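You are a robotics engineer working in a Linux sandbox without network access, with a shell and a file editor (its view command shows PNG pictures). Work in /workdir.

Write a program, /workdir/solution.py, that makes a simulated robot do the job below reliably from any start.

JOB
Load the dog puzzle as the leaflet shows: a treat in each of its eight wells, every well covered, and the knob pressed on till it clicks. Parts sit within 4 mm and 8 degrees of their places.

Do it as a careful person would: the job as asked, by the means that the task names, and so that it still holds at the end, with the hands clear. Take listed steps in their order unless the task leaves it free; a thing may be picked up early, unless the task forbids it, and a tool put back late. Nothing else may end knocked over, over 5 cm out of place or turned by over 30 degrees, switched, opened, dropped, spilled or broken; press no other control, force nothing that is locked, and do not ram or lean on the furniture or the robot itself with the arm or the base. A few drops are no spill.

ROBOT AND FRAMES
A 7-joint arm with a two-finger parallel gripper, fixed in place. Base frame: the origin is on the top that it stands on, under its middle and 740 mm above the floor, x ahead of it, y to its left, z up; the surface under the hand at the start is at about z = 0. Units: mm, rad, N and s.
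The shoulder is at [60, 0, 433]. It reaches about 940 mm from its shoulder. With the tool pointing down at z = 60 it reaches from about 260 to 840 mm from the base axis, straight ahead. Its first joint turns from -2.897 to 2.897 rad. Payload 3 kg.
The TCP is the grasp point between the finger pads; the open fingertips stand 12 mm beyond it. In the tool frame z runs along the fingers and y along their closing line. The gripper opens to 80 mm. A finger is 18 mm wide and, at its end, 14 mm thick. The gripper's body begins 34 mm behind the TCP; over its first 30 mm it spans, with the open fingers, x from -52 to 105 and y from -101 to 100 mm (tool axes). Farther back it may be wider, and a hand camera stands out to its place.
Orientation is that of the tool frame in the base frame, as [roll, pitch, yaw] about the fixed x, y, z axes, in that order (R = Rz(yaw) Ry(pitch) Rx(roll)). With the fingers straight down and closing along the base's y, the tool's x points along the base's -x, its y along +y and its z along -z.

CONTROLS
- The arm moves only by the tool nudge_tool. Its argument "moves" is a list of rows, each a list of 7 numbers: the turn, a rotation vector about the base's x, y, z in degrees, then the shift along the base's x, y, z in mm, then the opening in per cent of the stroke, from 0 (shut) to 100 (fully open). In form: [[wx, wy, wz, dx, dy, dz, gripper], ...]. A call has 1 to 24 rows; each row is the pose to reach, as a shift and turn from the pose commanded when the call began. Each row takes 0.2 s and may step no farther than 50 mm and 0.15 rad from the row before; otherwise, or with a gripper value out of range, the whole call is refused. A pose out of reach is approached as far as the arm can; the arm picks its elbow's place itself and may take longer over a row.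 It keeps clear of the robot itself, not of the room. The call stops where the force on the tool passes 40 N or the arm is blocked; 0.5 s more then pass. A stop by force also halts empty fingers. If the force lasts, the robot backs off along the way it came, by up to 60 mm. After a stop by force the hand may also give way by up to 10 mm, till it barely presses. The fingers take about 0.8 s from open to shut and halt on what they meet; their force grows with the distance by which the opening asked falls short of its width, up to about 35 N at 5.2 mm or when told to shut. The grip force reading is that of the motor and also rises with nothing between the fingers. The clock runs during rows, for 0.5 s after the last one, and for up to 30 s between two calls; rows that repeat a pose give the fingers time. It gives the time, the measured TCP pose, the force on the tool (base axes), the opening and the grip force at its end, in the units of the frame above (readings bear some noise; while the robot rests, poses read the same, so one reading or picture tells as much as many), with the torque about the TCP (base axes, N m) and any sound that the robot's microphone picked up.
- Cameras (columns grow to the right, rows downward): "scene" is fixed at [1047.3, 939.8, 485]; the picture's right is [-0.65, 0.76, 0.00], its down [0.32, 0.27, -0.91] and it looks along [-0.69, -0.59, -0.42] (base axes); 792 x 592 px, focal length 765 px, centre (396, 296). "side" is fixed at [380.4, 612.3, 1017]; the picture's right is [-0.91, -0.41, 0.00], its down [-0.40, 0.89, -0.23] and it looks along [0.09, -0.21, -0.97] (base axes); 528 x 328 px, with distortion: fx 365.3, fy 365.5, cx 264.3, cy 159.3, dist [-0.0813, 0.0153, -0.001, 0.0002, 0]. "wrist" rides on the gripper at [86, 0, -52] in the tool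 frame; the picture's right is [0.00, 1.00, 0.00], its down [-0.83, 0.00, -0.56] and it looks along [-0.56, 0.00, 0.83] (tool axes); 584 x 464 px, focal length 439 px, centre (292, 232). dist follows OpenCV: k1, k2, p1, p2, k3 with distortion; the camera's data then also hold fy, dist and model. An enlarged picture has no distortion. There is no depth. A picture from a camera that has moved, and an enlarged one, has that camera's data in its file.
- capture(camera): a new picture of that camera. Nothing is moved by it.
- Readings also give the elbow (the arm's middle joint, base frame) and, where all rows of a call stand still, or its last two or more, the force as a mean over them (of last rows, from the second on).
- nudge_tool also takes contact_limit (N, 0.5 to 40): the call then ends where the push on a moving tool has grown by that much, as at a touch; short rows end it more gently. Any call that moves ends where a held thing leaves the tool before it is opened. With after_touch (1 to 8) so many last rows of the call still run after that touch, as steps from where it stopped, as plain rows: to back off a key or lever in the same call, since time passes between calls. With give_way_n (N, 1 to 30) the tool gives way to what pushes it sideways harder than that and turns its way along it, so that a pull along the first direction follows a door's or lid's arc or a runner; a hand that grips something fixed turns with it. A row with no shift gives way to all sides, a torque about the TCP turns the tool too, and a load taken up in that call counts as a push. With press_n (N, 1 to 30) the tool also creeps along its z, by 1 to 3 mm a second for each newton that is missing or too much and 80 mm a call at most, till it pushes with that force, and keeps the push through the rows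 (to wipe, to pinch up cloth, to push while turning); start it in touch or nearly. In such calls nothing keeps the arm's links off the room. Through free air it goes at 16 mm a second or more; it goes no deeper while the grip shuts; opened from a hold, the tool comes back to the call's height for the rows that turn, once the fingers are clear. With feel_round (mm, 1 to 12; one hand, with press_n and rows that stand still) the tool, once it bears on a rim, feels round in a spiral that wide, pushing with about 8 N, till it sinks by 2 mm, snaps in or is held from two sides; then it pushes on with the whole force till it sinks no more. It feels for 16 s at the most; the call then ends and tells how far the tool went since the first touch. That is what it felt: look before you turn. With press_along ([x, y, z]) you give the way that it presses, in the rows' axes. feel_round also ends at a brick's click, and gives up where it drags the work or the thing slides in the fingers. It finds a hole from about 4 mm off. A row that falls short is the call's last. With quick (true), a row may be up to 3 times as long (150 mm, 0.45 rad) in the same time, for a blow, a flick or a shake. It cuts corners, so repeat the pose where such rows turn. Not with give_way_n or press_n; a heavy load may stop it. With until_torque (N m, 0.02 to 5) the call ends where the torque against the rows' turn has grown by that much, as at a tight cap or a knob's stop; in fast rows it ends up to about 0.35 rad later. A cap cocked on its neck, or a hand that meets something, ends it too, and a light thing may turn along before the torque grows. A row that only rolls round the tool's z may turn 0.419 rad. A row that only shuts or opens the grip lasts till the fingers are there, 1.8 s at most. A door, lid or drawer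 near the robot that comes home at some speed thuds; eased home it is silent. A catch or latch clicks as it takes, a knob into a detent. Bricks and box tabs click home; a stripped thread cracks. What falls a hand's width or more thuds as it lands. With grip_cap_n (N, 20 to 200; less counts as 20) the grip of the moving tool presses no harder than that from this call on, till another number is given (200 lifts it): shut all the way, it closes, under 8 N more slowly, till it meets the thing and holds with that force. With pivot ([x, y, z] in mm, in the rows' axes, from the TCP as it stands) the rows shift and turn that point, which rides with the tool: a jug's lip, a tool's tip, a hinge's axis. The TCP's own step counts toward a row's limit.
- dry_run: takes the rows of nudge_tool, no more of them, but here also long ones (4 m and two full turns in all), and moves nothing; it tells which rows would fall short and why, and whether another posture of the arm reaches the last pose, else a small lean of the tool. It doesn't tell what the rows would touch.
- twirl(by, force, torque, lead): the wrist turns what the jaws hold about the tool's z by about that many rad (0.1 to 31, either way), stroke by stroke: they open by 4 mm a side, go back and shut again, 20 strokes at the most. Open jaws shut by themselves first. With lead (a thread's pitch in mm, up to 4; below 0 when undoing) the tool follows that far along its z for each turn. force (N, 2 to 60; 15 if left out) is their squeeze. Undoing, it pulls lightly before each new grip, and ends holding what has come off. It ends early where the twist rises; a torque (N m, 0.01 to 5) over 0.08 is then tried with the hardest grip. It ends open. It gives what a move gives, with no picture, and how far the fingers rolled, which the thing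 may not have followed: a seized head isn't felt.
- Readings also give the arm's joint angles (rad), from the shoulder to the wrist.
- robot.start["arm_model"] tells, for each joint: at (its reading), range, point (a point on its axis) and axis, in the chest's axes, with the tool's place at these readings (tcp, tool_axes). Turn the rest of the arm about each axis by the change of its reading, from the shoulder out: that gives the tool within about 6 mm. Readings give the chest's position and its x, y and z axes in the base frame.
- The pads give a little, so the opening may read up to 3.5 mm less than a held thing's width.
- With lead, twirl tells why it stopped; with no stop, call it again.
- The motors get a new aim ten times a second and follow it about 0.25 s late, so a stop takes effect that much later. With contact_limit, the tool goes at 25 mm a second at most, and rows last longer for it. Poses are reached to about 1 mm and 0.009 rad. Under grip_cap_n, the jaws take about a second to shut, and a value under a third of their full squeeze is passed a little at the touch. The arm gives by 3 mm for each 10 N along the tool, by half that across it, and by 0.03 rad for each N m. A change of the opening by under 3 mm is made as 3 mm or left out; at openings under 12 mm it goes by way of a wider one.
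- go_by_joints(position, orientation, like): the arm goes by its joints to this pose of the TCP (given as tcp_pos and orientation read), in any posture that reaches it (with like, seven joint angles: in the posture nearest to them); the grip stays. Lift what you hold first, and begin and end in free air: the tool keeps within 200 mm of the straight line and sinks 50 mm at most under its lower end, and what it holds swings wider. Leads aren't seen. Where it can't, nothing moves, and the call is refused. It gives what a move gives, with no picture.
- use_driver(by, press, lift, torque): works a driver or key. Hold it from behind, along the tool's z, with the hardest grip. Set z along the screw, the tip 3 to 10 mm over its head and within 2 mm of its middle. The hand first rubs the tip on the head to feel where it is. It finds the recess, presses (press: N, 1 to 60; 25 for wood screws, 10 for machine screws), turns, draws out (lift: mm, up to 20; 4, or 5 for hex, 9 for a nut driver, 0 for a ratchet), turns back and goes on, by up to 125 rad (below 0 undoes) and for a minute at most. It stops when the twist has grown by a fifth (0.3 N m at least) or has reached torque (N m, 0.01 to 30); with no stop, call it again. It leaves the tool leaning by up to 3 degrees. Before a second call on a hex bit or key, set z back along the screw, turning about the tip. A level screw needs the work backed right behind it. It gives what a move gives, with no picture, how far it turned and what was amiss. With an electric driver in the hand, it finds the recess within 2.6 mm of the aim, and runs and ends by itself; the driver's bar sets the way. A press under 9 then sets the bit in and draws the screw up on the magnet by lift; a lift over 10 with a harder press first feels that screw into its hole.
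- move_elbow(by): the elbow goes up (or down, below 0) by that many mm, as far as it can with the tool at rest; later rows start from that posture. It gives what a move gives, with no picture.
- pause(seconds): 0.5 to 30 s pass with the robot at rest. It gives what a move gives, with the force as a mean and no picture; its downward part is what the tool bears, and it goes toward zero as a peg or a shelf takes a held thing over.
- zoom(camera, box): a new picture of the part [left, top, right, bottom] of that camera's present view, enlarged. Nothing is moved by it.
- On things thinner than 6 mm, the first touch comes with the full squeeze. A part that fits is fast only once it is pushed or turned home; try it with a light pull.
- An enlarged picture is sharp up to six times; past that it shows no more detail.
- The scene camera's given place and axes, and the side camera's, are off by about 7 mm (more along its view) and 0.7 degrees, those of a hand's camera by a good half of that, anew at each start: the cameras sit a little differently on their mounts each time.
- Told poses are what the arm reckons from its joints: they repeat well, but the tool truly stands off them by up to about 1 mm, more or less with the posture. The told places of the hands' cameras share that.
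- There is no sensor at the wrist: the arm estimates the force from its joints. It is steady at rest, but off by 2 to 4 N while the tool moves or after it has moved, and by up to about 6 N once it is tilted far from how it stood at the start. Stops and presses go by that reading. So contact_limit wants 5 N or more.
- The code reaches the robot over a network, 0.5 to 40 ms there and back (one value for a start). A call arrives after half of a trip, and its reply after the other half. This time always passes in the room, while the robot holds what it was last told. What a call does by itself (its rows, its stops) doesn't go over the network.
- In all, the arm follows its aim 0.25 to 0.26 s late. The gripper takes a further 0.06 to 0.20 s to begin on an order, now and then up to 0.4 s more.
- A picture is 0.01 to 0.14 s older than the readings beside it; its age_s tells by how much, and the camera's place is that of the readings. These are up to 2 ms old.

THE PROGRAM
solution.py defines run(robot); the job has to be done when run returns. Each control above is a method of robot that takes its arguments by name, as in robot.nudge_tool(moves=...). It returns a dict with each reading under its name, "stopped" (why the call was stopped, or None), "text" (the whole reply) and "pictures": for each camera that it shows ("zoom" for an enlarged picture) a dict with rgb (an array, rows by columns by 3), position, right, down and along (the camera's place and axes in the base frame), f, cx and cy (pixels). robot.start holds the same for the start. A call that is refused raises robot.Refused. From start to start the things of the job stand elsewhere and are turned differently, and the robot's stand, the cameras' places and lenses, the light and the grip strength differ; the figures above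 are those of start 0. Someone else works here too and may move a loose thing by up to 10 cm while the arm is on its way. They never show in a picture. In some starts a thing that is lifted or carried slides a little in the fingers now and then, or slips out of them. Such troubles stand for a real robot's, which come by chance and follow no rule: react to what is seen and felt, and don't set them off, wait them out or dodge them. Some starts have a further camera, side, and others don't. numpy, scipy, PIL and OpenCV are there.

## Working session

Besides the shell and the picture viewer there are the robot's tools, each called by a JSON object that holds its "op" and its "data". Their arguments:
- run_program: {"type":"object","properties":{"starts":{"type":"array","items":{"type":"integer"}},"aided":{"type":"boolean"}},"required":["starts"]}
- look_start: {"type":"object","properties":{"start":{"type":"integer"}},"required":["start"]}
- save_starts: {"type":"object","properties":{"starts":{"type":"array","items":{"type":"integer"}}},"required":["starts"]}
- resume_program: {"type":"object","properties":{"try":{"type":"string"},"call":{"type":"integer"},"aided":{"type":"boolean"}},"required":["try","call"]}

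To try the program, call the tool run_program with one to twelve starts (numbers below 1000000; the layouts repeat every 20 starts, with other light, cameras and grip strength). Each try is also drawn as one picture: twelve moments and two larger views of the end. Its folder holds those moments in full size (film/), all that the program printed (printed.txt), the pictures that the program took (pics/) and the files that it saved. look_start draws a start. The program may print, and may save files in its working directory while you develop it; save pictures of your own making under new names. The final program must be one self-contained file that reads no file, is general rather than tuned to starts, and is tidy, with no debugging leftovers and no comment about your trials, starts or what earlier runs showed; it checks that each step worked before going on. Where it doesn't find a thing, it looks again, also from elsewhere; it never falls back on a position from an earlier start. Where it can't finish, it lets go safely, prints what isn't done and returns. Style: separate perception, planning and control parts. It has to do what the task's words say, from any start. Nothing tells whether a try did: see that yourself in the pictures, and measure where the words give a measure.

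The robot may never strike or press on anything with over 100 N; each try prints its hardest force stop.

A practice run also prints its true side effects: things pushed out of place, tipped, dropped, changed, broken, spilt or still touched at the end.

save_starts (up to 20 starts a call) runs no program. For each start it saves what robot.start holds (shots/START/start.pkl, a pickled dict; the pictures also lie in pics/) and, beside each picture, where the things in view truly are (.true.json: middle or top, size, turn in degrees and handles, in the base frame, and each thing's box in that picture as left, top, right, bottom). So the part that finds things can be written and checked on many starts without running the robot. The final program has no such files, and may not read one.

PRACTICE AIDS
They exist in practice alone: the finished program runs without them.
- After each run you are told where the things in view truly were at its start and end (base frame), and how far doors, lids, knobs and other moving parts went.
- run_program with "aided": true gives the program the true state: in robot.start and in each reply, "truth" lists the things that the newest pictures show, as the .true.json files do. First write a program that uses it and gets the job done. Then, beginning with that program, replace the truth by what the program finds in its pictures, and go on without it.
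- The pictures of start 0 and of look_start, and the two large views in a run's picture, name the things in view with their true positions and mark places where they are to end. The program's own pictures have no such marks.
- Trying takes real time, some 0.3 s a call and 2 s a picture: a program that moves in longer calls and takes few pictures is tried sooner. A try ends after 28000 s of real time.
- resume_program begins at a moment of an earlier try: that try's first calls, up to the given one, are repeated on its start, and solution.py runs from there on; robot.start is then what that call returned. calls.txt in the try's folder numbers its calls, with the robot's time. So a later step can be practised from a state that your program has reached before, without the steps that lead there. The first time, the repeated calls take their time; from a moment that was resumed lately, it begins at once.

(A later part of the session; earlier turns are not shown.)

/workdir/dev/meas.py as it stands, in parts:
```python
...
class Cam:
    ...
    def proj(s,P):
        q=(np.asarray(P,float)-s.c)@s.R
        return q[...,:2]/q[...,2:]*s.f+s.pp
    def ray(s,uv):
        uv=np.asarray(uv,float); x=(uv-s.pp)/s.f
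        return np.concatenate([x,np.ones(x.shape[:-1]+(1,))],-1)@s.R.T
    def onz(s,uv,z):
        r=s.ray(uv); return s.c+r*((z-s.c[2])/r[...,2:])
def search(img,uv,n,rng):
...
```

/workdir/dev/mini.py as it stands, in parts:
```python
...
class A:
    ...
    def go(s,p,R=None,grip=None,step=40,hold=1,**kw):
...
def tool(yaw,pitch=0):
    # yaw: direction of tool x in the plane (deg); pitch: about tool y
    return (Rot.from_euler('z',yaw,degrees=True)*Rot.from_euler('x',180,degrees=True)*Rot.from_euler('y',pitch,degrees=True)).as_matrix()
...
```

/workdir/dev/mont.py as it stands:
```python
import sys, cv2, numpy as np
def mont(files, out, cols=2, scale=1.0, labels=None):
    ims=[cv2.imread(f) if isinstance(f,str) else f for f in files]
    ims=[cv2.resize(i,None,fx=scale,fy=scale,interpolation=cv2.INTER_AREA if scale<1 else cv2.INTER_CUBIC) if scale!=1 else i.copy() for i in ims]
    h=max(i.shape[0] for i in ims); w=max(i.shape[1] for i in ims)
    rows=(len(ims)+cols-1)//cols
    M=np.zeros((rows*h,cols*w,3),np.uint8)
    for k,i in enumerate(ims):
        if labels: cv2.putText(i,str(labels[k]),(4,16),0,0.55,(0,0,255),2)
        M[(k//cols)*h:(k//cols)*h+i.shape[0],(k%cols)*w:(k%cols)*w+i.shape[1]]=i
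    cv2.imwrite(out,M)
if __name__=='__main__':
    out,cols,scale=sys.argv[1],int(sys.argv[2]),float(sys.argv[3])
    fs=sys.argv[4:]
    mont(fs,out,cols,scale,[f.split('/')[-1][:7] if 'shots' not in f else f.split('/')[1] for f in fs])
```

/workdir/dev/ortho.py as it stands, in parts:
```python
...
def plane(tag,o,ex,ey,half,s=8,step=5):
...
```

View /workdir/dev/img/a.png

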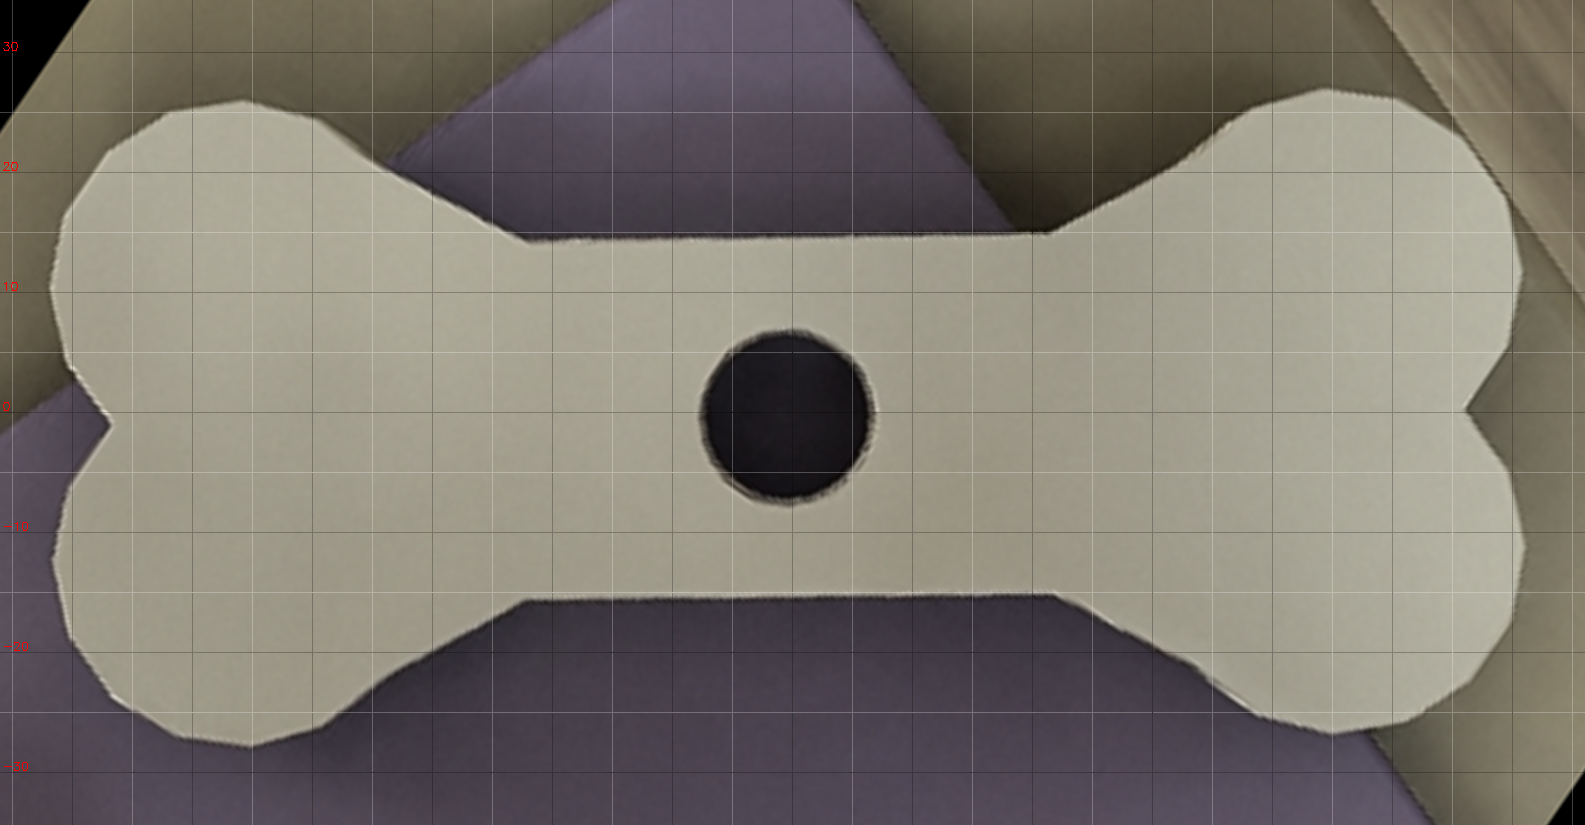

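```bash
cd /workdir; cat dev/mini.py > solution.py; cat >> solution.py <<'EOF'
def lean(az,yaw_rel,th):
    # th>0: tool z points outward
    R=tool(az+180+yaw_rel)
    t=np.array([np.sin(np.radians(az)),-np.cos(np.radians(az)),0])
    return Rot.from_rotvec(np.radians(th)*t).as_matrix()@R
def dry(a,p,R):
    d=np.array(p)-a.p; w=np.degrees(Rot.from_matrix(R@a.R.T).as_rotvec())
    return a.r.dry_run(moves=[[*map(float,w),*map(float,d),100]])
def run(robot):
    a=A(robot)
    a.go([450,400,150],tool(180))
    def raw(d,n=2,**kw):
        a.last=robot.nudge_tool(moves=[[0,0,0,*d,100]]*n,**kw)
        c=robot.capture(camera='wrist')['pictures']['wrist']
        print(d,n,a.last['tcp_pos'],a.last['orientation'],c['position'],c['along'],a.last['force'],a.last['clock'])
    for i in range(3): raw([0,0,0])
    for i in range(5): raw([0.3,0,0])
    for i in range(4): raw([-1,0,0])
    for i in range(3): raw([0,0,-10]); raw([0,0,10])
    for i in range(2): raw([0,0,-10],8); raw([0,0,10],8)
    for i in range(2): raw([0,0,-10],2,contact_limit=8); raw([0,0,10],2,contact_limit=8)
    az=50; e=np.array([np.cos(np.radians(az)),np.sin(np.radians(az)),0]); S=np.array([60,0,0])
    a.go(S+e*600+[0,0,200],lean(az,90,0)); a.go(S+e*600+[0,0,200],lean(az,180,0))
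    r=dry(a,S+e*800+[0,0,15],lean(az,180,0)); print(r)
    r=dry(a,S+e*700+[0,0,15],lean(az,180,0)); print(r)
    for th in (0,10,20,25,30,35,40,45):
        lo,hi=700,880
        while hi-lo>2:
            m=(lo+hi)/2; r=dry(a,S+e*m+[0,0,15],lean(az,180,th))
            if 'short' in r['text'] and 'No row' not in r['text'] and 'no row' not in r['text']: hi=m
            else: lo=m
        print('far',th,lo)
    az=90; e=np.array([0,1,0]) 
    a.go(S+e*600+[0,0,250],lean(az,180,30)); a.go(S+e*600+[0,0,250],lean(az,180,30))
    for r_ in (780,810,825,835,845,855,865):
        a.go(S+e*r_+[0,0,15],lean(az,180,35)) if r_>780 else a.go(S+e*r_+[0,0,200],lean(az,180,35))
    a.go(S+e*700+[0,0,200],lean(az,180,20))
EOF
```

```text
(no output)
```

{"op": "run_program", "data": {"starts": [0]}}

```text
start 0: the program ran to its end; ended at 56 s after 123 calls; force stops 0; side effects: none; picture: runs/006_start0/film.png
truly, at the start (base frame, mm): dog puzzle base middle [410.0, 355.0, 34.0], turned -180.0 degrees; meaty dog treat middle [700.0, 393.0, 8.0], turned -78.0 degrees; meaty dog treat middle [559.0, 230.0, 16.0], turned 13.0 degrees; meaty dog treat middle [520.0, 225.0, 16.0], turned -48.0 degrees; meaty dog treat middle [644.0, 258.0, 16.0], turned -99.0 degrees; meaty dog treat middle [591.0, 448.0, 16.0], turned -171.0 degrees; meaty dog treat middle [610.0, 191.0, 8.0], turned 30.0 degrees; meaty dog treat middle [457.0, 211.0, 8.0], turned 111.0 degrees; meaty dog treat middle [696.0, 286.0, 8.0], turned -86.0 degrees; sliding cover middle [705.0, 507.0, 18.0], turned -60.0 degrees; sliding cover middle [540.0, 508.0, 22.0], turned -180.0 degrees; stop block middle [453.0, 551.0, 24.0], turned -1.0 degrees; hiding cup middle [179.0, 257.0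, 30.0], turned -46.0 degrees; hiding cup middle [200.0, 350.0, 30.0], turned -180.0 degrees; hiding cup middle [200.0, 430.0, 30.0], turned -180.0 degrees; swivel bone middle [184.0, 534.0, 15.0], turned 55.0 degrees
truly, at the end (base frame, mm): dog puzzle base middle [410.0, 355.0, 34.0], turned -180.0 degrees; meaty dog treat middle [700.0, 393.0, 8.0], turned -78.0 degrees; meaty dog treat middle [559.0, 230.0, 16.0], turned 13.0 degrees; meaty dog treat middle [520.0, 225.0, 16.0], turned -48.0 degrees; meaty dog treat middle [644.0, 258.0, 16.0], turned -99.0 degrees; meaty dog treat middle [591.0, 448.0, 16.0], turned -171.0 degrees; meaty dog treat middle [610.0, 191.0, 8.0], turned 30.0 degrees; meaty dog treat middle [457.0, 211.0, 8.0], turned 111.0 degrees; meaty dog treat middle [696.0, 286.0, 8.0], turned -86.0 degrees; sliding cover middle [705.0, 507.0, 18.0], turned -60.0 degrees; sliding cover middle [540.0, 508.0, 22.0], turned -180.0 degrees; stop block middle [453.0, 551.0, 24.0], turned -1.0 degrees; hiding cup middle [179.0, 257.0, 30.0], turned -46.0 degrees; hiding cup middle [200.0, 350.0, 30.0], turned -180.0 degrees; hiding cup middle [200.0, 430.0, 30.0], turned -180.0 degrees; swivel bone middle [184.0, 534.0, 15.0], turned 55.0 degrees
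.0, 199.6] err [-0.37  0.37 -0.4 ] [ 0.06  0.07 -0.1 ] F [-0.6, -0.1, 0.3] w 80.0 0.0 q [0.225, 0.621, 0.661, 2.002, -0.576, 0.712, -2.765] None [] t 40.1
{'stopped': None, 'text': 'would fall short: row 1 (row 1: the arm is stretched; short by 26.0 mm and 0.0 rad; no clear posture reaches the last pose from here)', 'would fall short': 'row 1 (row 1: the arm is stretched; short by 26.0 mm and 0.0 rad; no clear posture reaches the last pose from here)', 'pictures': {}}
{'stopped': None, 'text': 'every row is in reach', 'every row is in reach': '', 'pictures': {}}
far 0 777.34375
far 10 806.875
far 20 827.96875
far 25 836.40625
far 30 843.4375
far 35 847.65625
far 40 849.0625
far 45 846.25
go [ 60 600 250] -> [60.0, 599.4, 250.6] err [ 0.  -0.6  0.6] [-0.09  0.03 -0.09] F [-1.1, -0.8, 1.6] w 80.0 0.1 q [0.965, 0.428, 0.469, 2.217, -1.279, 0.084, -2.105] None [] t 43.9
go [ 60 600 250] -> [60.9, 600.0, 250.4] err [0.9 0.  0.4] [-0.09  0.03 -0.09] F [-1.0, -1.0, 1.6] w 80.0 0.0 q [0.962, 0.429, 0.471, 2.215, -1.276, 0.084, -2.11] None [] t 44.8
go [ 60 780 200] -> [59.1, 780.3, 199.2] err [-0.9  0.3 -0.8] [-0.28 -0.03  0.16] F [-0.7, -1.8, 1.2] w 80.0 0.0 q [1.103, 0.97, 0.497, 1.518, -1.183, 0.255, -2.346] None [] t 46.5
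go [ 60 810  15] -> [60.1, 810.1, 15.2] err [0.1 0.1 0.2] [ 0.18 -0.07  0.25] F [-1.2, -1.7, 0.4] w 80.0 0.1 q [1.255, 1.531, 0.431, 0.941, -1.176, 0.204, -2.463] None [] t 48.2
go [ 60 825  15] -> [60.3, 824.7, 15.4] err [ 0.3 -0.3  0.4] [ 0.18 -0.08 -0.27] F [-2.3, -0.7, -0.2] w 80.0 0.0 q [1.272, 1.607, 0.496, 0.812, -1.115, 0.264, -2.576] None [] t 49.2
go [ 60 835  15] -> [60.4, 834.7, 15.0] err [ 0.4 -0.3  0. ] [0.01 0.26 0.37] F [-1.5, 0.7, 1.6] w 80.0 0.0 q [1.293, 1.684, 0.571, 0.684, -1.051, 0.314, -2.717] None [] t 50.1
go [ 60 845  15] -> [59.6, 844.6, 14.5] err [-0.4 -0.4 -0.5] [-0.11 -0.26 -0.17] F [-2.4, 0.4, 1.3] w 80.0 0.0 q [1.569, 1.724, 0.005, 0.503, -0.024, 0.304, -3.124] None [] t 52.0
go [ 60 855  15] -> [59.6, 844.6, 15.6] err [ -0.4 -10.4   0.6] [ 0.01 -0.26 -0.17] F [-1.5, 0.6, 2.4] w 80.0 0.0 q [1.569, 1.702, 0.003, 0.543, -0.026, 0.286, -3.121] None [] t 52.7
go [ 60 865  15] -> [59.6, 844.6, 15.6] err [ -0.4 -20.4   0.6] [ 0.01 -0.26 -0.17] F [-1.4, 0.5, 2.3] w 80.0 0.0 q [1.569, 1.702, 0.005, 0.543, -0.026, 0.286, -3.121] None [] t 53.5
go [ 60 700 200] -> [60.8, 700.0, 200.1] err [0.8 0.  0.1] [-0.   -0.09 -0.25] F [-1.8, -0.7, -0.1] w 80.0 0.0 q [1.557, 0.661, 0.012, 1.871, -0.03, 0.262, -3.117] None [] t 55.8
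```

```bash
cd /workdir; cut -c1-900 runs/006_start0/printed.txt
```

```text
go [450 400 150] -> [450.8, 399.7, 149.9] err [ 0.8 -0.3 -0.1] [-0.09  0.06 -0.03] F [-1.1, -0.3, 0.9] w 80.0 0.1 q [0.927, 0.525, -0.119, 2.164, 0.134, 0.461, 0.703] None [] t 2.7
[0, 0, 0] 2 [450.6, 399.9, 150.2] [-3.141, 0.0, 3.141] [364.4 399.7 202.2] [ 5.617e-01 -1.000e-04 -8.274e-01] [-1.0, -0.3, 0.9] 3.6
[0, 0, 0] 2 [450.6, 399.9, 150.1] [-3.14, 0.0, 3.141] [364.4 399.7 202.1] [ 5.616e-01 -2.000e-04 -8.274e-01] [-1.1, -0.4, 1.0] 4.5
[0, 0, 0] 2 [450.6, 399.9, 150.2] [-3.14, 0.0, 3.141] [364.4 399.7 202.1] [ 5.616e-01 -2.000e-04 -8.274e-01] [-1.1, -0.3, 0.9] 5.5
[0.3, 0, 0] 2 [450.6, 399.9, 150.2] [-3.14, 0.0, 3.141] [364.4 399.7 202.1] [ 5.616e-01 -2.000e-04 -8.274e-01] [-1.1, -0.3, 0.8] 6.4
[0.3, 0, 0] 2 [450.6, 399.9, 150.2] [-3.14, 0.0, 3.141] [364.4 399.7 202.1] [ 5.616e-01 -2.000e-04 -8.274e-01] [-1.0, -0.3, 0.8] 7.4
[0.3, 0, 0] 2 [450.6, 399.9, 150.2] [-3.14, 0.0, 3.141] [364.4 399.7 202.1] [ 5.616e-01 -2.000e-04 -8.274e-01] [-1.0, -0.3, 0.8] 8.3
[0.3, 0, 0] 2 [451.3, 400.4, 150.0] [-3.14, 0.0, 3.141] [365.1 400.6 202.2] [ 5.611e-01 -4.000e-04 -8.277e-01] [-0.2, -0.6, 0.5] 9.2
[0.3, 0, 0] 2 [451.3, 400.5, 150.1] [-3.14, 0.0, 3.141] [365.  400.6 202.3] [ 5.612e-01 -2.000e-04 -8.276e-01] [-0.3, -0.6, 0.5] 10.2
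[-1, 0, 0] 2 [450.8, 399.8, 150.2] [-3.141, 0.0, 3.141] [364.3 399.9 202.3] [ 5.616e-01 -1.000e-04 -8.275e-01] [-0.1, 0.2, 0.5] 11.1
[-1, 0, 0] 2 [449.4, 399.8, 150.2] [-3.141, 0.0, 3.141] [362.9 399.7 202.2] [ 5.618e-01 -2.000e-04 -8.273e-01] [-0.3, 0.1, 0.4] 12.0
[-1, 0, 0] 2 [449.4, 399.8, 150.1] [-3.14, 0.0, 3.141] [362.9 399.7 202.2] [ 5.617e-01 -3.000e-04 -8.273e-01] [-0.4, 0.3, 0.5] 13.0
[-1, 0, 0] 2 [448.0, 400.2, 150.1] [-3.14, 0.0, 3.141] [361.5 400.  202.2] [ 5.613e-01 -1.000e-04 -8.276e-01] [-0.1, 0.7, 0.3] 13.9
[0, 0, -10] 2 [447.8, 400.0, 140.3] [-3.141, 0.0, 3.141] [361.4 399.9 192.5] [ 5.616e-01 -2.000e-04 -8.274e-01] [-0.8, 0.2, 0.2] 14.8
[0, 0, 10] 2 [448.0, 399.9, 150.3] [-3.14, 0.0, 3.141] [361.5 399.7 202.3] [ 5.620e-01  2.000e-04 -8.271e-01] [-0.1, 0.4, -1.2] 15.8
[0, 0, -10] 2 [448.4, 400.1, 140.1] [-3.141, 0.0, 3.141] [361.6 399.7 192.2] [ 5.615e-01 -2.000e-04 -8.275e-01] [-0.7, -0.2, -1.0] 16.7
[0, 0, 10] 2 [447.7, 399.5, 149.9] [-3.14, 0.0, 3.141] [361.2 399.5 201.9] [ 5.614e-01  1.000e-04 -8.276e-01] [0.5, -0.9, -0.4] 17.7
[0, 0, -10] 2 [447.6, 400.1, 140.2] [-3.141, 0.0, 3.141] [361.1 400.1 192.1] [ 5.615e-01  2.000e-04 -8.274e-01] [-0.5, -0.5, 0.8] 18.6
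[0, 0, 10] 2 [447.6, 400.0, 149.8] [-3.14, 0.0, 3.141] [361.1 400.  201.7] [ 5.616e-01 -1.000e-04 -8.275e-01] [-0.4, -0.1, -0.1] 19.5
[0, 0, -10] 8 [447.2, 400.0, 140.0] [-3.14, 0.0, 3.141] [360.9 399.6 192. ] [ 5.616e-01 -3.000e-04 -8.274e-01] [-1.4, 0.6, 2.0] 21.7
[0, 0, 10] 8 [447.3, 399.6, 150.2] [-3.14, 0.0, 3.141] [360.8 399.4 201.9] [ 5.613e-01 -1.000e-04 -8.276e-01] [-1.0, -0.3, -1.3] 23.8
[0, 0, -10] 8 [447.2, 399.7, 140.2] [-3.14, 0.0, 3.141] [360.7 399.6 192.2] [ 5.616e-01 -3.000e-04 -8.274e-01] [0.1, -0.5, -0.4] 25.9
[0, 0, 10] 8 [448.1, 400.1, 149.6] [-3.14, 0.0, 3.141] [361.6 399.9 201.7] [ 5.615e-01 -4.000e-04 -8.274e-01] [-0.1, -0.5, 0.0] 28.1
[0, 0, -10] 2 [447.4, 399.9, 140.4] [-3.141, 0.0, 3.141] [360.9 399.8 192.5] [ 5.617e-01  2.000e-04 -8.273e-01] [-0.7, -0.8, 0.9] 29.2
[0, 0, 10] 2 [447.5, 399.8, 150.1] [-3.14, 0.0, 3.141] [361.2 399.6 202.1] [ 5.618e-01 -4.000e-04 -8.273e-01] [0.0, -0.1, -0.1] 30.4
[0, 0, -10] 2 [447.6, 400.2, 139.6] [-3.141, 0.0, 3.141] [360.9 399.7 191.5] [ 5.615e-01 -2.000e-04 -8.275e-01] [0.5, -0.4, 1.8] 31.5
[0, 0, 10] 2 [447.6, 399.8, 150.1] [-3.14, 0.0, 3.141] [361.1 399.4 202. ] [ 5.613e-01  1.000e-04 -8.276e-01] [-0.3, 0.8, -0.5] 32.6
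go [445.7 459.6 200. ] -> [445.8, 459.8, 199.6] err [ 0.13  0.17 -0.4 ] [-0.23  0.04  0.12] F [-0.9, -0.4, -0.2] w 80.0 0.1 q [0.51, 0.531, 0.367, 2.018, -0.307, 0.649, -1.368] None [] t 37.0
go [445.7 459.6 200. ] -> [445.3, 460.0, 199.6] err [-0.37  0.37 -0.4 ] [ 0.06  0.07 -0.1 ] F [-0.6, -0.1, 0.3] w 80.0 0.0 q [0.225, 0.621, 0.661, 2.002, -0.576, 0.712, -2.765] None [] t 40.1
{'stopped': None, 'text': 'would fall short: row 1 (row 1: the arm is stretched; short by 26.0 mm and 0.0 rad; no clear posture reaches the last pose from here)', 'would fall short': 'row 1 (row 1: the arm is stretched; short by 26.0 mm and 0.0 rad; no clear posture reaches the last pose from here)', 'pictures': {}}
{'stopped': None, 'text': 'every row is in reach', 'every row is in reach': '', 'pictures': {}}
far 0 777.34375
far 10 806.875
far 20 827.96875
far 25 836.40625
far 30 843.4375
far 35 847.65625
far 40 849.0625
far 45 846.25
go [ 60 600 250] -> [60.0, 599.4, 250.6] err [ 0.  -0.6  0.6] [-0.09  0.03 -0.09] F [-1.1, -0.8, 1.6] w 80.0 0.1 q [0.965, 0.428, 0.469, 2.217, -1.279, 0.084, -2.105] None [] t 43.9
go [ 60 600 250] -> [60.9, 600.0, 250.4] err [0.9 0.  0.4] [-0.09  0.03 -0.09] F [-1.0, -1.0, 1.6] w 80.0 0.0 q [0.962, 0.429, 0.471, 2.215, -1.276, 0.084, -2.11] None [] t 44.8
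go [ 60 780 200] -> [59.1, 780.3, 199.2] err [-0.9  0.3 -0.8] [-0.28 -0.03  0.16] F [-0.7, -1.8, 1.2] w 80.0 0.0 q [1.103, 0.97, 0.497, 1.518, -1.183, 0.255, -2.346] None [] t 46.5
go [ 60 810  15] -> [60.1, 810.1, 15.2] err [0.1 0.1 0.2] [ 0.18 -0.07  0.25] F [-1.2, -1.7, 0.4] w 80.0 0.1 q [1.255, 1.531, 0.431, 0.941, -1.176, 0.204, -2.463] None [] t 48.2
go [ 60 825  15] -> [60.3, 824.7, 15.4] err [ 0.3 -0.3  0.4] [ 0.18 -0.08 -0.27] F [-2.3, -0.7, -0.2] w 80.0 0.0 q [1.272, 1.607, 0.496, 0.812, -1.115, 0.264, -2.576] None [] t 49.2
go [ 60 835  15] -> [60.4, 834.7, 15.0] err [ 0.4 -0.3  0. ] [0.01 0.26 0.37] F [-1.5, 0.7, 1.6] w 80.0 0.0 q [1.293, 1.684, 0.571, 0.684, -1.051, 0.314, -2.717] None [] t 50.1
go [ 60 845  15] -> [59.6, 844.6, 14.5] err [-0.4 -0.4 -0.5] [-0.11 -0.26 -0.17] F [-2.4, 0.4, 1.3] w 80.0 0.0 q [1.569, 1.724, 0.005, 0.503, -0.024, 0.304, -3.124] None [] t 52.0
go [ 60 855  15] -> [59.6, 844.6, 15.6] err [ -0.4 -10.4   0.6] [ 0.01 -0.26 -0.17] F [-1.5, 0.6, 2.4] w 80.0 0.0 q [1.569, 1.702, 0.003, 0.543, -0.026, 0.286, -3.121] None [] t 52.7
go [ 60 865  15] -> [59.6, 844.6, 15.6] err [ -0.4 -20.4   0.6] [ 0.01 -0.26 -0.17] F [-1.4, 0.5, 2.3] w 80.0 0.0 q [1.569, 1.702, 0.005, 0.543, -0.026, 0.286, -3.121] None [] t 53.5
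go [ 60 700 200] -> [60.8, 700.0, 200.1] err [0.8 0.  0.1] [-0.   -0.09 -0.25] F [-1.8, -0.7, -0.1] w 80.0 0.0 q [1.557, 0.661, 0.012, 1.871, -0.03, 0.262, -3.117] None [] t 55.8
```

```bash
cd /workdir; cat > dev/dims.py <<'EOF'
import sys; sys.path.insert(0,'dev')
from meas import *
from mont import mont
L=pickle.load(open('runs/004_start0/log.pkl','rb')); he=np.load('dev/he0.npy')
def lathe(prof,n=32):
    a=np.linspace(0,2*np.pi,n,endpoint=False)
    return np.vstack([np.c_[r*np.cos(a),r*np.sin(a),0*a+z] for r,z in prof])
def rod(r,z0,z1,f,f0=0.01):
    t=np.linspace(0,np.pi/2,4)
    return lathe([(r-f0,z0),(r,z0+f0)]+[(r-f+f*np.cos(k),z1-f+f*np.sin(k)) for k in t])
def slab(hx,hy,z0,z1,f):
    b=lathe([(f*np.cos(k),f*np.sin(k)) for k in np.linspace(0,np.pi/2,4)],12)
    return np.vstack([b*[1,1,sz]+[sx*(hx-f),sy*(hy-f),(z1-f if sz>0 else z0+f)] for sx in(-1,1) for sy in(-1,1) for sz in(-1,1)])
M={'slider':(lambda p:[slab(p[0],p[1],0,p[2],p[7]),slab(p[0],p[3],1,p[4],p[8]),slab(p[5],p[6],5,p[10],p[9])],[25,23,4.5,17,11,7,11,1.5,1,2,27],[540,508,8,0]),
 'block':(lambda p:[slab(p[0],p[1],0,p[2],p[3]),rod(p[4],5,p[6],p[5])],[26,23,14,2,9,3,32],[453,551,8,-.02]),
 'cup':(lambda p:[lathe([(p[0],0),(p[0],p[1]),(p[2],18),(p[3],23),(p[4],26),(p[5],p[6])]),rod(p[7],20,p[9],p[8])],[23.5,12,22.5,20,17,12,29,11,3,44],[200,430,8,0]),
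 'treat':(lambda p:[lathe([(p[0]-p[1],0),(p[0],p[1]),(p[0],p[2]-p[1]),(p[0]-p[1],p[2])])],[8.4,1.2,16],[591,448,8,0]),
 'knob':(lambda p:[rod(p[0],0,p[1],p[2],p[3])],[12,18,3,0.5],[246,265,8,0]),
 'post':(lambda p:[rod(p[0],0,p[1],p[2]),rod(p[3],5,p[4],p[5])],[6.5,15,1,4,26,1],[474,315,34,0])}
def outline(c,solids,T):
    out=[]; H=[]
    for s in solids:
        uv=c.proj(s@T[:3,:3].T+T[:3,3]).astype(np.float32); i=cv2.convexHull(uv,returnPoints=False)[:,0]; H.append((i,uv[i]))
    for k,(i,uv) in enumerate(H):
        e=np.roll(uv,-1,0)-uv; ln=np.linalg.norm(e,axis=1); cs=np.r_[0,np.cumsum(ln)]
        s=np.arange(0,cs[-1],5); j=np.searchsorted(cs,s,'right')-1; f=(s-cs[j])/ln[j]
        p=uv[j]+f[:,None]*e[j]; n=np.c_[e[j,1],-e[j,0]]/ln[j,None]
        for a in range(len(s)):
            if all(cv2.pointPolygonTest(H[m][1],tuple(map(float,p[a])),True)<-3 for m in range(len(H)) if m!=k) and 15<p[a,0]<569 and 15<p[a,1]<449:
                out.append((k,i[j[a]],i[(j[a]+1)%len(i)],f[a],*p[a],*n[a]))
    return np.array(out)
def Tof(x):
    T=np.eye(4); T[:3,:3]=Rot.from_euler('z',x[3]).as_matrix(); T[:3,3]=x[:3]; return T
ims=[]
for name,(fn,p0,x0) in M.items():
    S=[l for l in L if l['tag'].split()[0]==name and 'full' not in l['tag']]
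    if name=='knob': S=S[1:4]
    n=len(p0); x=np.r_[x0,p0,np.zeros(2*len(S))]; xi=x.copy()
    for rng in (30,20,12,8,5,5):
        obs=[]
        for v,l in enumerate(S):
            c=Cam(l['pic'],he); c.pp=c.pp+x[4+n+2*v:][:2]; o=outline(c,fn(x[4:4+n]),Tof(x))
            img=l['pic']['rgb'].astype(float)
            if name!='post': img=img/(img.sum(-1,keepdims=True)+20)*400 if rng>6 else img*0.3+img/(img.sum(-1,keepdims=True)+20)*300
            d,g=search(img,o[:,4:6],o[:,6:8],rng); obs.append((Cam(l['pic'],he),o,o[:,4:6]+d[:,None]*o[:,6:8]))
        def res(x):
            so=fn(x[4:4+n]); T=Tof(x); off=np.cumsum([0]+[len(s) for s in so]); V=np.vstack(so)@T[:3,:3].T+T[:3,3]; r=[]
            for v,(c,o,m) in enumerate(obs):
                k=off[o[:,0].astype(int)]; A=c.proj(V[k+o[:,1].astype(int)]); B=c.proj(V[k+o[:,2].astype(int)])
                r.append(((A+(B-A)*o[:,3:4]+x[4+n+2*v:][:2]-m)*o[:,6:8]).sum(1))
            return np.concatenate(r+[(x[4:4+n]-xi[4:4+n])*0.5,x[4+n:]*0.2,[(x[2]-xi[2])*0.5]])
        r=least_squares(res,x,loss='cauchy',f_scale=max(1,rng/5),x_scale='jac'); x=r.x
    print(name,np.round(x[:4],2),np.round(x[4:4+n],2),np.median(abs(r.fun)).round(2),np.round(x[4+n:],1))
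    for v,l in enumerate(S):
        c=Cam(l['pic'],he); c.pp=c.pp+x[4+n+2*v:][:2]; im=l['pic']['rgb'][...,::-1].copy()
        for o in outline(c,fn(x[4:4+n]),Tof(x)): cv2.circle(im,(int(o[4]*16),int(o[5]*16)),20,(0,255,0) if name!='post' else (0,0,255),-1,cv2.LINE_AA,4)
        if v in(1,2,4) or name=='knob': ims.append(im[40:-40,90:-90])
mont(ims,'dev/img/a.png',6,0.8)
EOF
python3 dev/dims.py
```

```text
slider [539.72 507.69   7.56   0.  ] [24.92 22.99  6.18 17.12 12.07  6.95 10.95  2.76  1.09  1.94 27.96] 0.12 [-1.5  0.4 -0.5  0.1 -2.1 -0.6  0.3 -1.8  1.2 -2.6]
block [ 4.5243e+02  5.5031e+02  8.7900e+00 -1.0000e-02] [25.61 22.63 17.21  2.69  8.82  2.46 32.25] 0.16 [ 1.6  2.9  0.4 -0.9  0.3 -2.1 -2.2 -2.1 -0.8 -4.6]
cup [1.9995e+02 4.2927e+02 9.4500e+00 3.0000e-02] [23.55 13.77 22.5  20.34 17.72 12.   29.   10.41  2.99 43.74] 0.24 [ 1.3  0.8  0.9 -2.   1.2 -2.7 -0.  -2.   0.2 -2.9]
treat [ 5.8549e+02  4.4309e+02  1.1820e+01 -3.0000e-02] [ 8.17  1.38 15.67] 0.59 [ 41.7  62.4  47.9  25.5  46.5   4.3 -57.6  16.6 -53.9  -0.2]
knob [244.65 264.22  -4.4    0.42] [ 12.42  17.64 -20.21   1.18] 2.17 [-0.9  7.4 -0.5 14.6 -1.   1.3]
post [ 4.7324e+02  3.1468e+02  3.4410e+01 -2.0000e-02] [ 6.42 14.83 -0.07  4.03 26.15  2.87] 0.24 [-2.9  4.6 -2.6  3.2 -3.1  3.1 -2.5 -1.4 -2.  -0.5]
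```

View /workdir/dev/img/a.png

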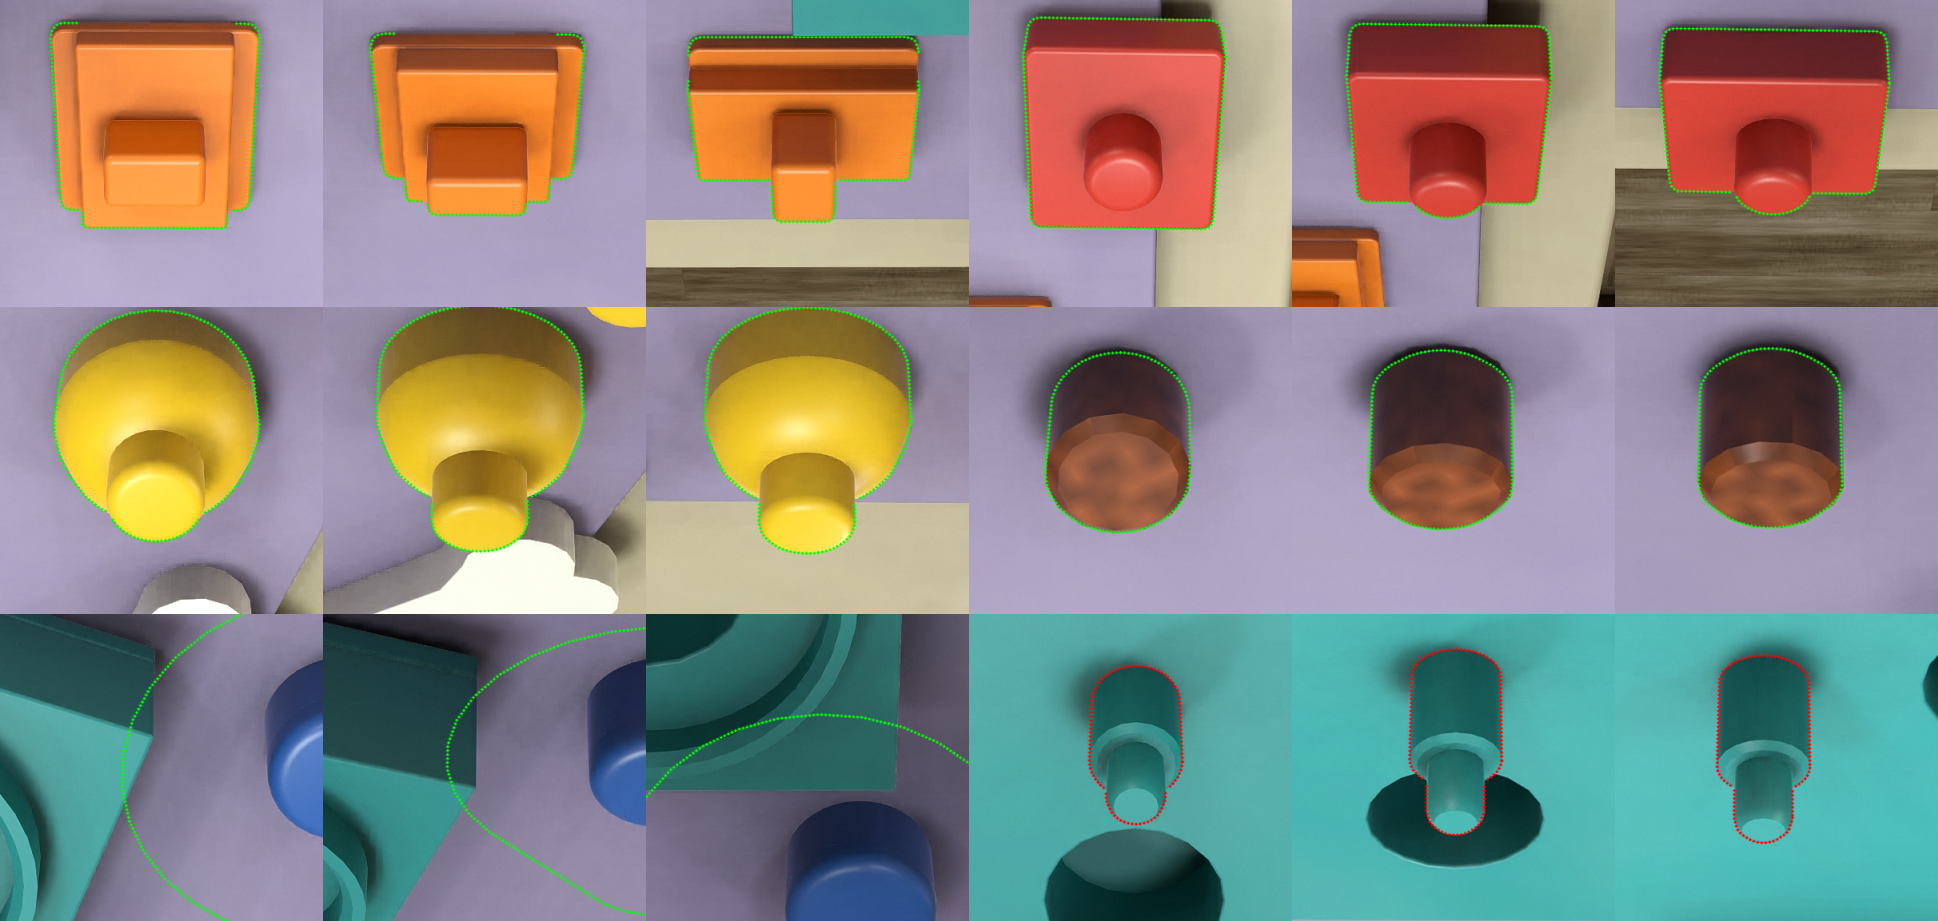

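```bash
cd /workdir; python3 - <<'EOF'
import re
s=open('dev/dims.py').read()
s=s.replace("x[4+n:]*0.2,[(x[2]-xi[2])*0.5]","x[4+n:]*0.5,[(x[2]-xi[2])*5,(x[3]-xi[3])*5]").replace("(x[4:4+n]-xi[4:4+n])*0.5","(x[4:4+n]-xi[4:4+n])*1.0").replace(",x_scale='jac'","")
s=s.replace("""def slab(hx,hy,z0,z1,f):
    b=lathe([(f*np.cos(k),f*np.sin(k)) for k in np.linspace(0,np.pi/2,4)],12)
    return np.vstack([b*[1,1,sz]+[sx*(hx-f),sy*(hy-f),(z1-f if sz>0 else z0+f)] for sx in(-1,1) for sy in(-1,1) for sz in(-1,1)])""",
"""def slab(hx,hy,z0,z1,f,r=2.5):
    b=lathe([(r-f,z0),(r-0.3*f,z0+0.3*f),(r,z0+f),(r,z1-f),(r-0.3*f,z1-0.3*f),(r-f,z1)],12)
    return np.vstack([b+[sx*(hx-r),sy*(hy-r),0] for sx in(-1,1) for sy in(-1,1)])""")
s=s.replace("slab(p[0],p[1],0,p[2],p[7]),slab(p[0],p[3],1,p[4],p[8]),slab(p[5],p[6],5,p[10],p[9])],[25,23,4.5,17,11,7,11,1.5,1,2,27]","slab(p[0],p[1],0,p[2],p[7],p[11]),slab(p[0],p[3],3,p[4],p[8],1.2),slab(p[5],p[6],5,p[10],p[9])],[25,23,4.5,17,11,7,11,1.0,0.8,1.5,27,2.5]")
s=s.replace("slab(p[0],p[1],0,p[2],p[3]),rod(p[4],5,p[6],p[5])],[26,23,14,2,9,3,32]","slab(p[0],p[1],0,p[2],p[3],p[7]),rod(p[4],5,p[6],p[5])],[26,23,16,1.5,9,3,32,2.5]")
s=s.replace("if name=='knob': S=S[1:4]","""if name=='knob':
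        S=[l for l in L if l['tag'].split()[0]==name and 'full' in l['tag']][:4]
        c=Cam(S[0]['pic'],he); im=S[0]['pic']['rgb'].astype(int); m=(im[...,2]>1.8*im[...,0])&(im[...,2]>1.3*im[...,1]); v,u=np.nonzero(m); x0=[*c.onz([u.mean(),v.mean()],18)[:2],8,0]; print(x0)""")
s=s.replace("for rng in (30,20,12,8,5,5):","for rng in ((30,20,12,8,5,5) if name!='knob' else (6,5,4,3,3)):")
s=s.replace("s=np.arange(0,cs[-1],5)","s=np.arange(0,cs[-1],3)")
open('dev/dims.py','w').write(s)
EOF
python3 dev/dims.py
cat > dev/o2.py <<'EOF'
import sys; sys.path.insert(0,'dev')
from ortho import *
B=np.array([409.6,354.5,34]); ex=np.array([-1,0,0.]); ey=np.array([0,-1,0.]); ez=np.array([0,0,1.])
ims=[plane('chan 180,34',B-60*ey+9*ez,ex,ey,36,s=8),plane('chanend 180,34',B-60*ey-53*ex+9*ez,ex,ey,36,s=8),plane('ring 180,34',B+66.5*ex+8*ey+6*ez,ex,ey,36,s=8),
 plane('chan 270,-20',B-60*ey+29.5*ey,ex,ez,36,s=8),plane('chan 180,-20',B-60*ey-27*ex,ey,ez,36,s=8),plane('ring 180,0',B+66.5*ex+8*ey+(-14)*ex,ey,ez,36,s=8)]
mont(ims,'dev/img/b.png',3)
EOF
python3 dev/o2.py
```

```text
slider [540.03 507.68   8.08   0.  ] [24.93 22.96  4.29 17.15 10.94  6.97 10.94  1.06  0.71  1.23 26.74  2.91] 0.14 [-1.5 -1.2 -0.4  0.  -2.   0.5  2.  -0.3  2.9 -0.6]
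block [ 4.5283e+02  5.5064e+02  8.3200e+00 -1.0000e-02] [25.66 22.67 15.6   1.2   8.89  2.66 31.56  2.8 ] 0.11 [-0.1  0.8 -1.4  0.9 -1.5  2.3 -0.1 -0.   1.3 -0. ]
cup [199.87 429.31   8.96  -0.  ] [23.61 13.64 22.5  20.37 17.74 12.   29.   10.42  2.87 43.71] 0.23 [ 0.9  1.2  0.5 -0.7  0.9 -0.7  0.2 -0.8  0.3 -0.9]
treat [ 5.8535e+02  4.4295e+02  1.1920e+01 -3.0000e-02] [ 8.17  1.39 15.66] 0.58 [ 43.1  64.1  49.5  26.2  48.1   4.4 -59.1  17.3 -55.4  -0.1]
[np.float64(245.6900051153866), np.float64(258.4441999543608), 8, 0]
knob [2.4584e+02 2.5834e+02 8.0000e+00 1.0000e-02] [11.67 17.02  2.72  0.75] 0.16 [ 0.3 -0.1  0.2 -0.4  0.   0.3 -0.3 -0.2]
post [ 4.7347e+02  3.1452e+02  3.4420e+01 -4.0000e-02] [ 6.43 14.82 -0.06  4.04 26.11  2.81] 0.24 [-1.4  2.5 -1.2  1.4 -1.7  1.8 -0.4 -0.3  0.1  0.4]
```

View /workdir/dev/img/b.png

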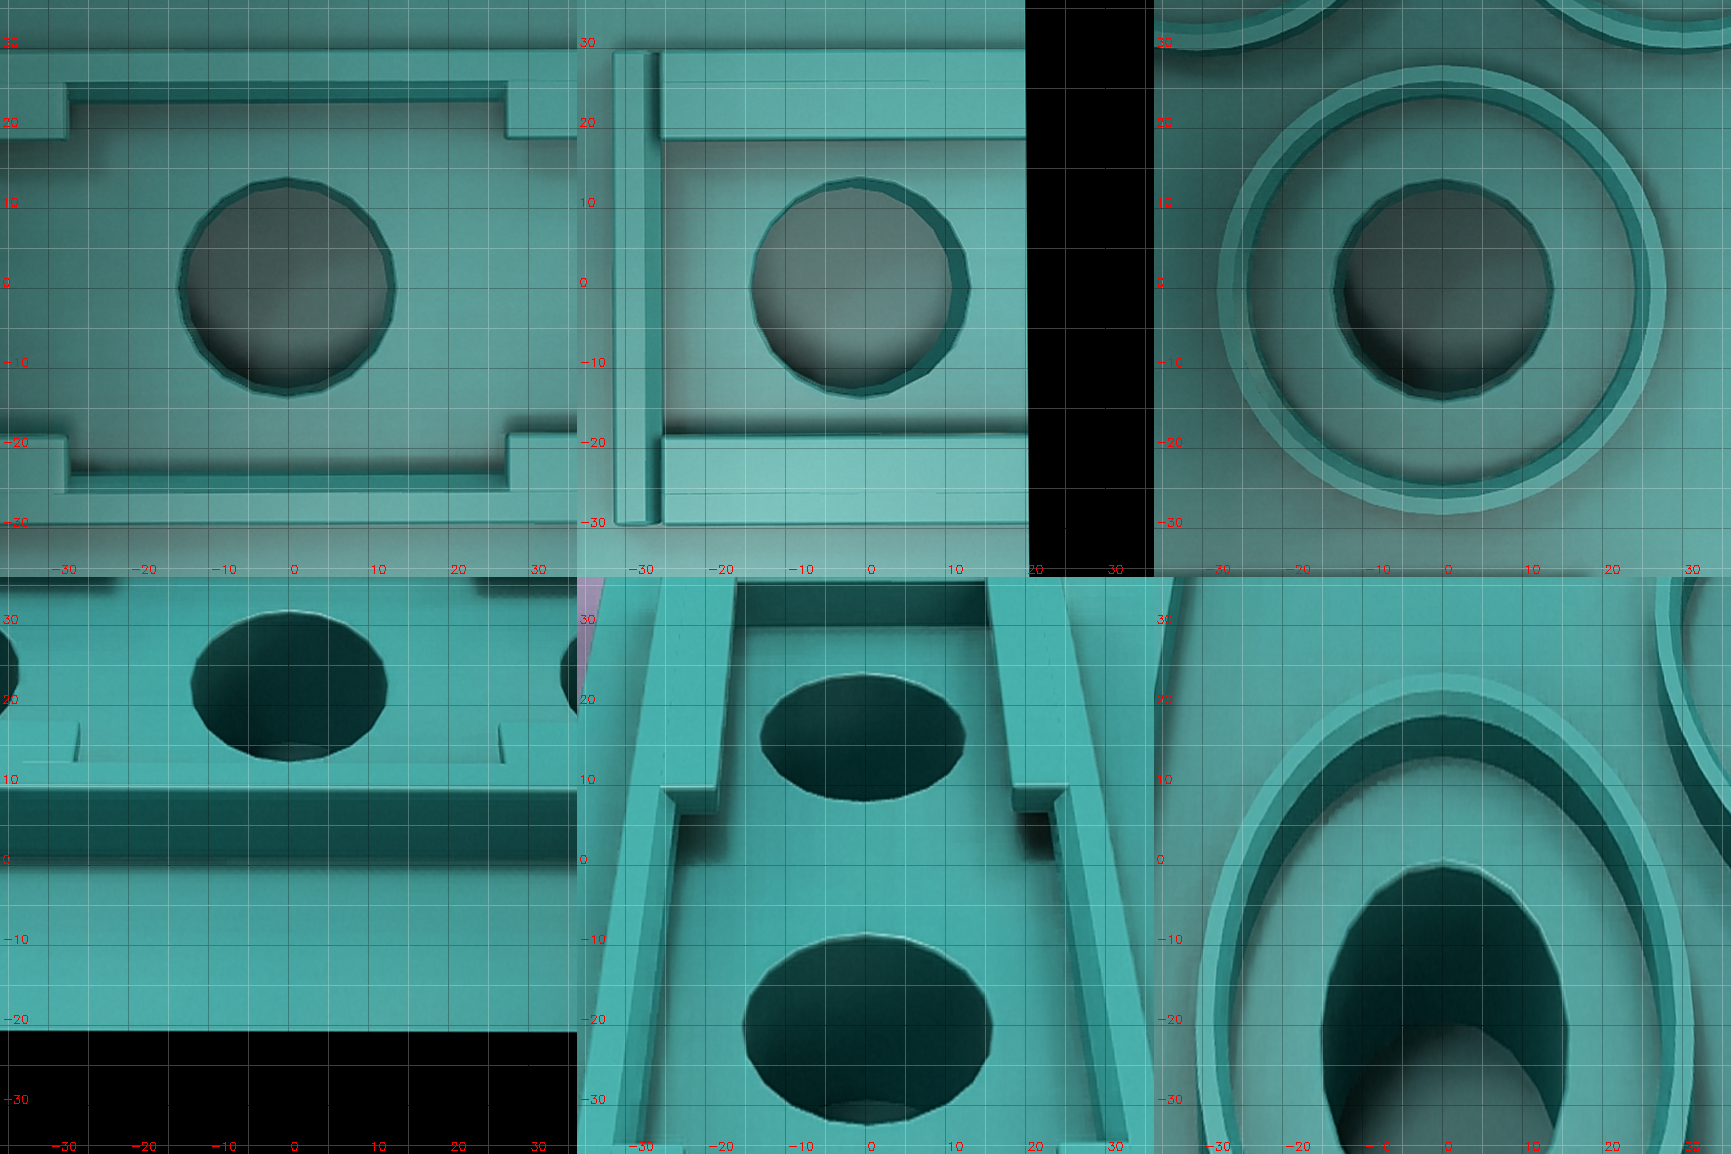

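```bash
cd /workdir; cat > dev/o3.py <<'EOF'
import sys; sys.path.insert(0,'dev')
from meas import *
from mont import mont
L=pickle.load(open('runs/005_start0/log.pkl','rb')); he=np.load('dev/he0.npy')
O=[l for l in L if l['tag']=='obst']
def tri(obs):
    A=np.zeros((3,3)); b=np.zeros(3)
    for l,uv in obs:
        c=Cam(l['pic'],he); r=c.ray(np.array(uv)/0.8); r/=np.linalg.norm(r); M=np.eye(3)-np.outer(r,r); A+=M; b+=M@c.c
    return np.linalg.solve(A,b).round(0)
print('plate corner',tri([(O[4],(1154-934,517-371)),(O[5],(1662-1401,517-371))]), Cam(O[4]['pic'],he).onz(np.array([1154-934,517-371])/0.8,100),Cam(O[4]['pic'],he).onz(np.array([1187-934,716-371])/0.8,100))
print('leaflet bottom',tri([(O[0],(1213-934,314)),(O[1],(1677-1401,227))]),'top',Cam(O[1]['pic'],he).onz(np.array([1530-1401,351])/0.8,245))
def box(x0,x1,y0,y1,z0,z1): return np.array([[x,y,z] for x in(x0,x1) for y in(y0,y1) for z in(z0,z1)],float)
E=[(0,1),(2,3),(4,5),(6,7),(0,2),(1,3),(4,6),(5,7),(0,4),(1,5),(2,6),(3,7)]
def draw(im,c,B,col=(0,0,255)):
    uv=c.proj(B)
    for a,b in E: cv2.line(im,tuple((uv[a]*16).astype(int)),tuple((uv[b]*16).astype(int)),col,1,cv2.LINE_AA,4)
ims=[]
for s in (0,1,3,4,5,8,11,15):
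    st=pickle.load(open(f'shots/{s}/start.pkl','rb')); c=Cam(st['pictures']['scene']); im=c.rgb[...,::-1].copy()
    draw(im,c,box(-160,150,-200,200,70,100)); draw(im,c,box(-135,-85,135,185,100,500)); ims.append(im)
mont(ims,'dev/img/a.png',4,0.6)
ims=[]
for l in L:
    if l['tag'] in('hand','w25','w0') or l is O[3]:
        c=Cam(l['pic'],he if l['tag']!='hand' else np.zeros(6)); im=c.rgb[...,::-1].copy(); w=l['w']/2
        Bs=[box(-9,9,w,w+14,-6,12),box(-9,9,-w-14,-w,-6,12),box(-10.5,10.5,w+5,w+26,-34,-6),box(-10.5,10.5,-w-26,-w-5,-34,-6)]
        if l['tag']=='hand': Bs+=[box(-24,24,-101,101,-60,-34),box(-52,-28,-17,17,-84,-47),box(78,110,-14,14,-78,-44),box(-33,33,-104,104,-110,-60),box(-48,48,-48,48,-260,-110)]
        for B in Bs: draw(im,c,B@l['R'].T+l['p'])
        ims.append(im)
mont([ims[i] for i in (0,3,4,5,6)],'dev/img/b.png',3,0.85)
EOF
python3 dev/o3.py
```

```text
plate corner [140. 215.  80.] [145.84521815 212.99065905 100.        ] [-167.67433504  166.91651425  100.        ]
leaflet bottom [602. 132. -21.] top [614.56965789 -27.0651241  245.        ]
```

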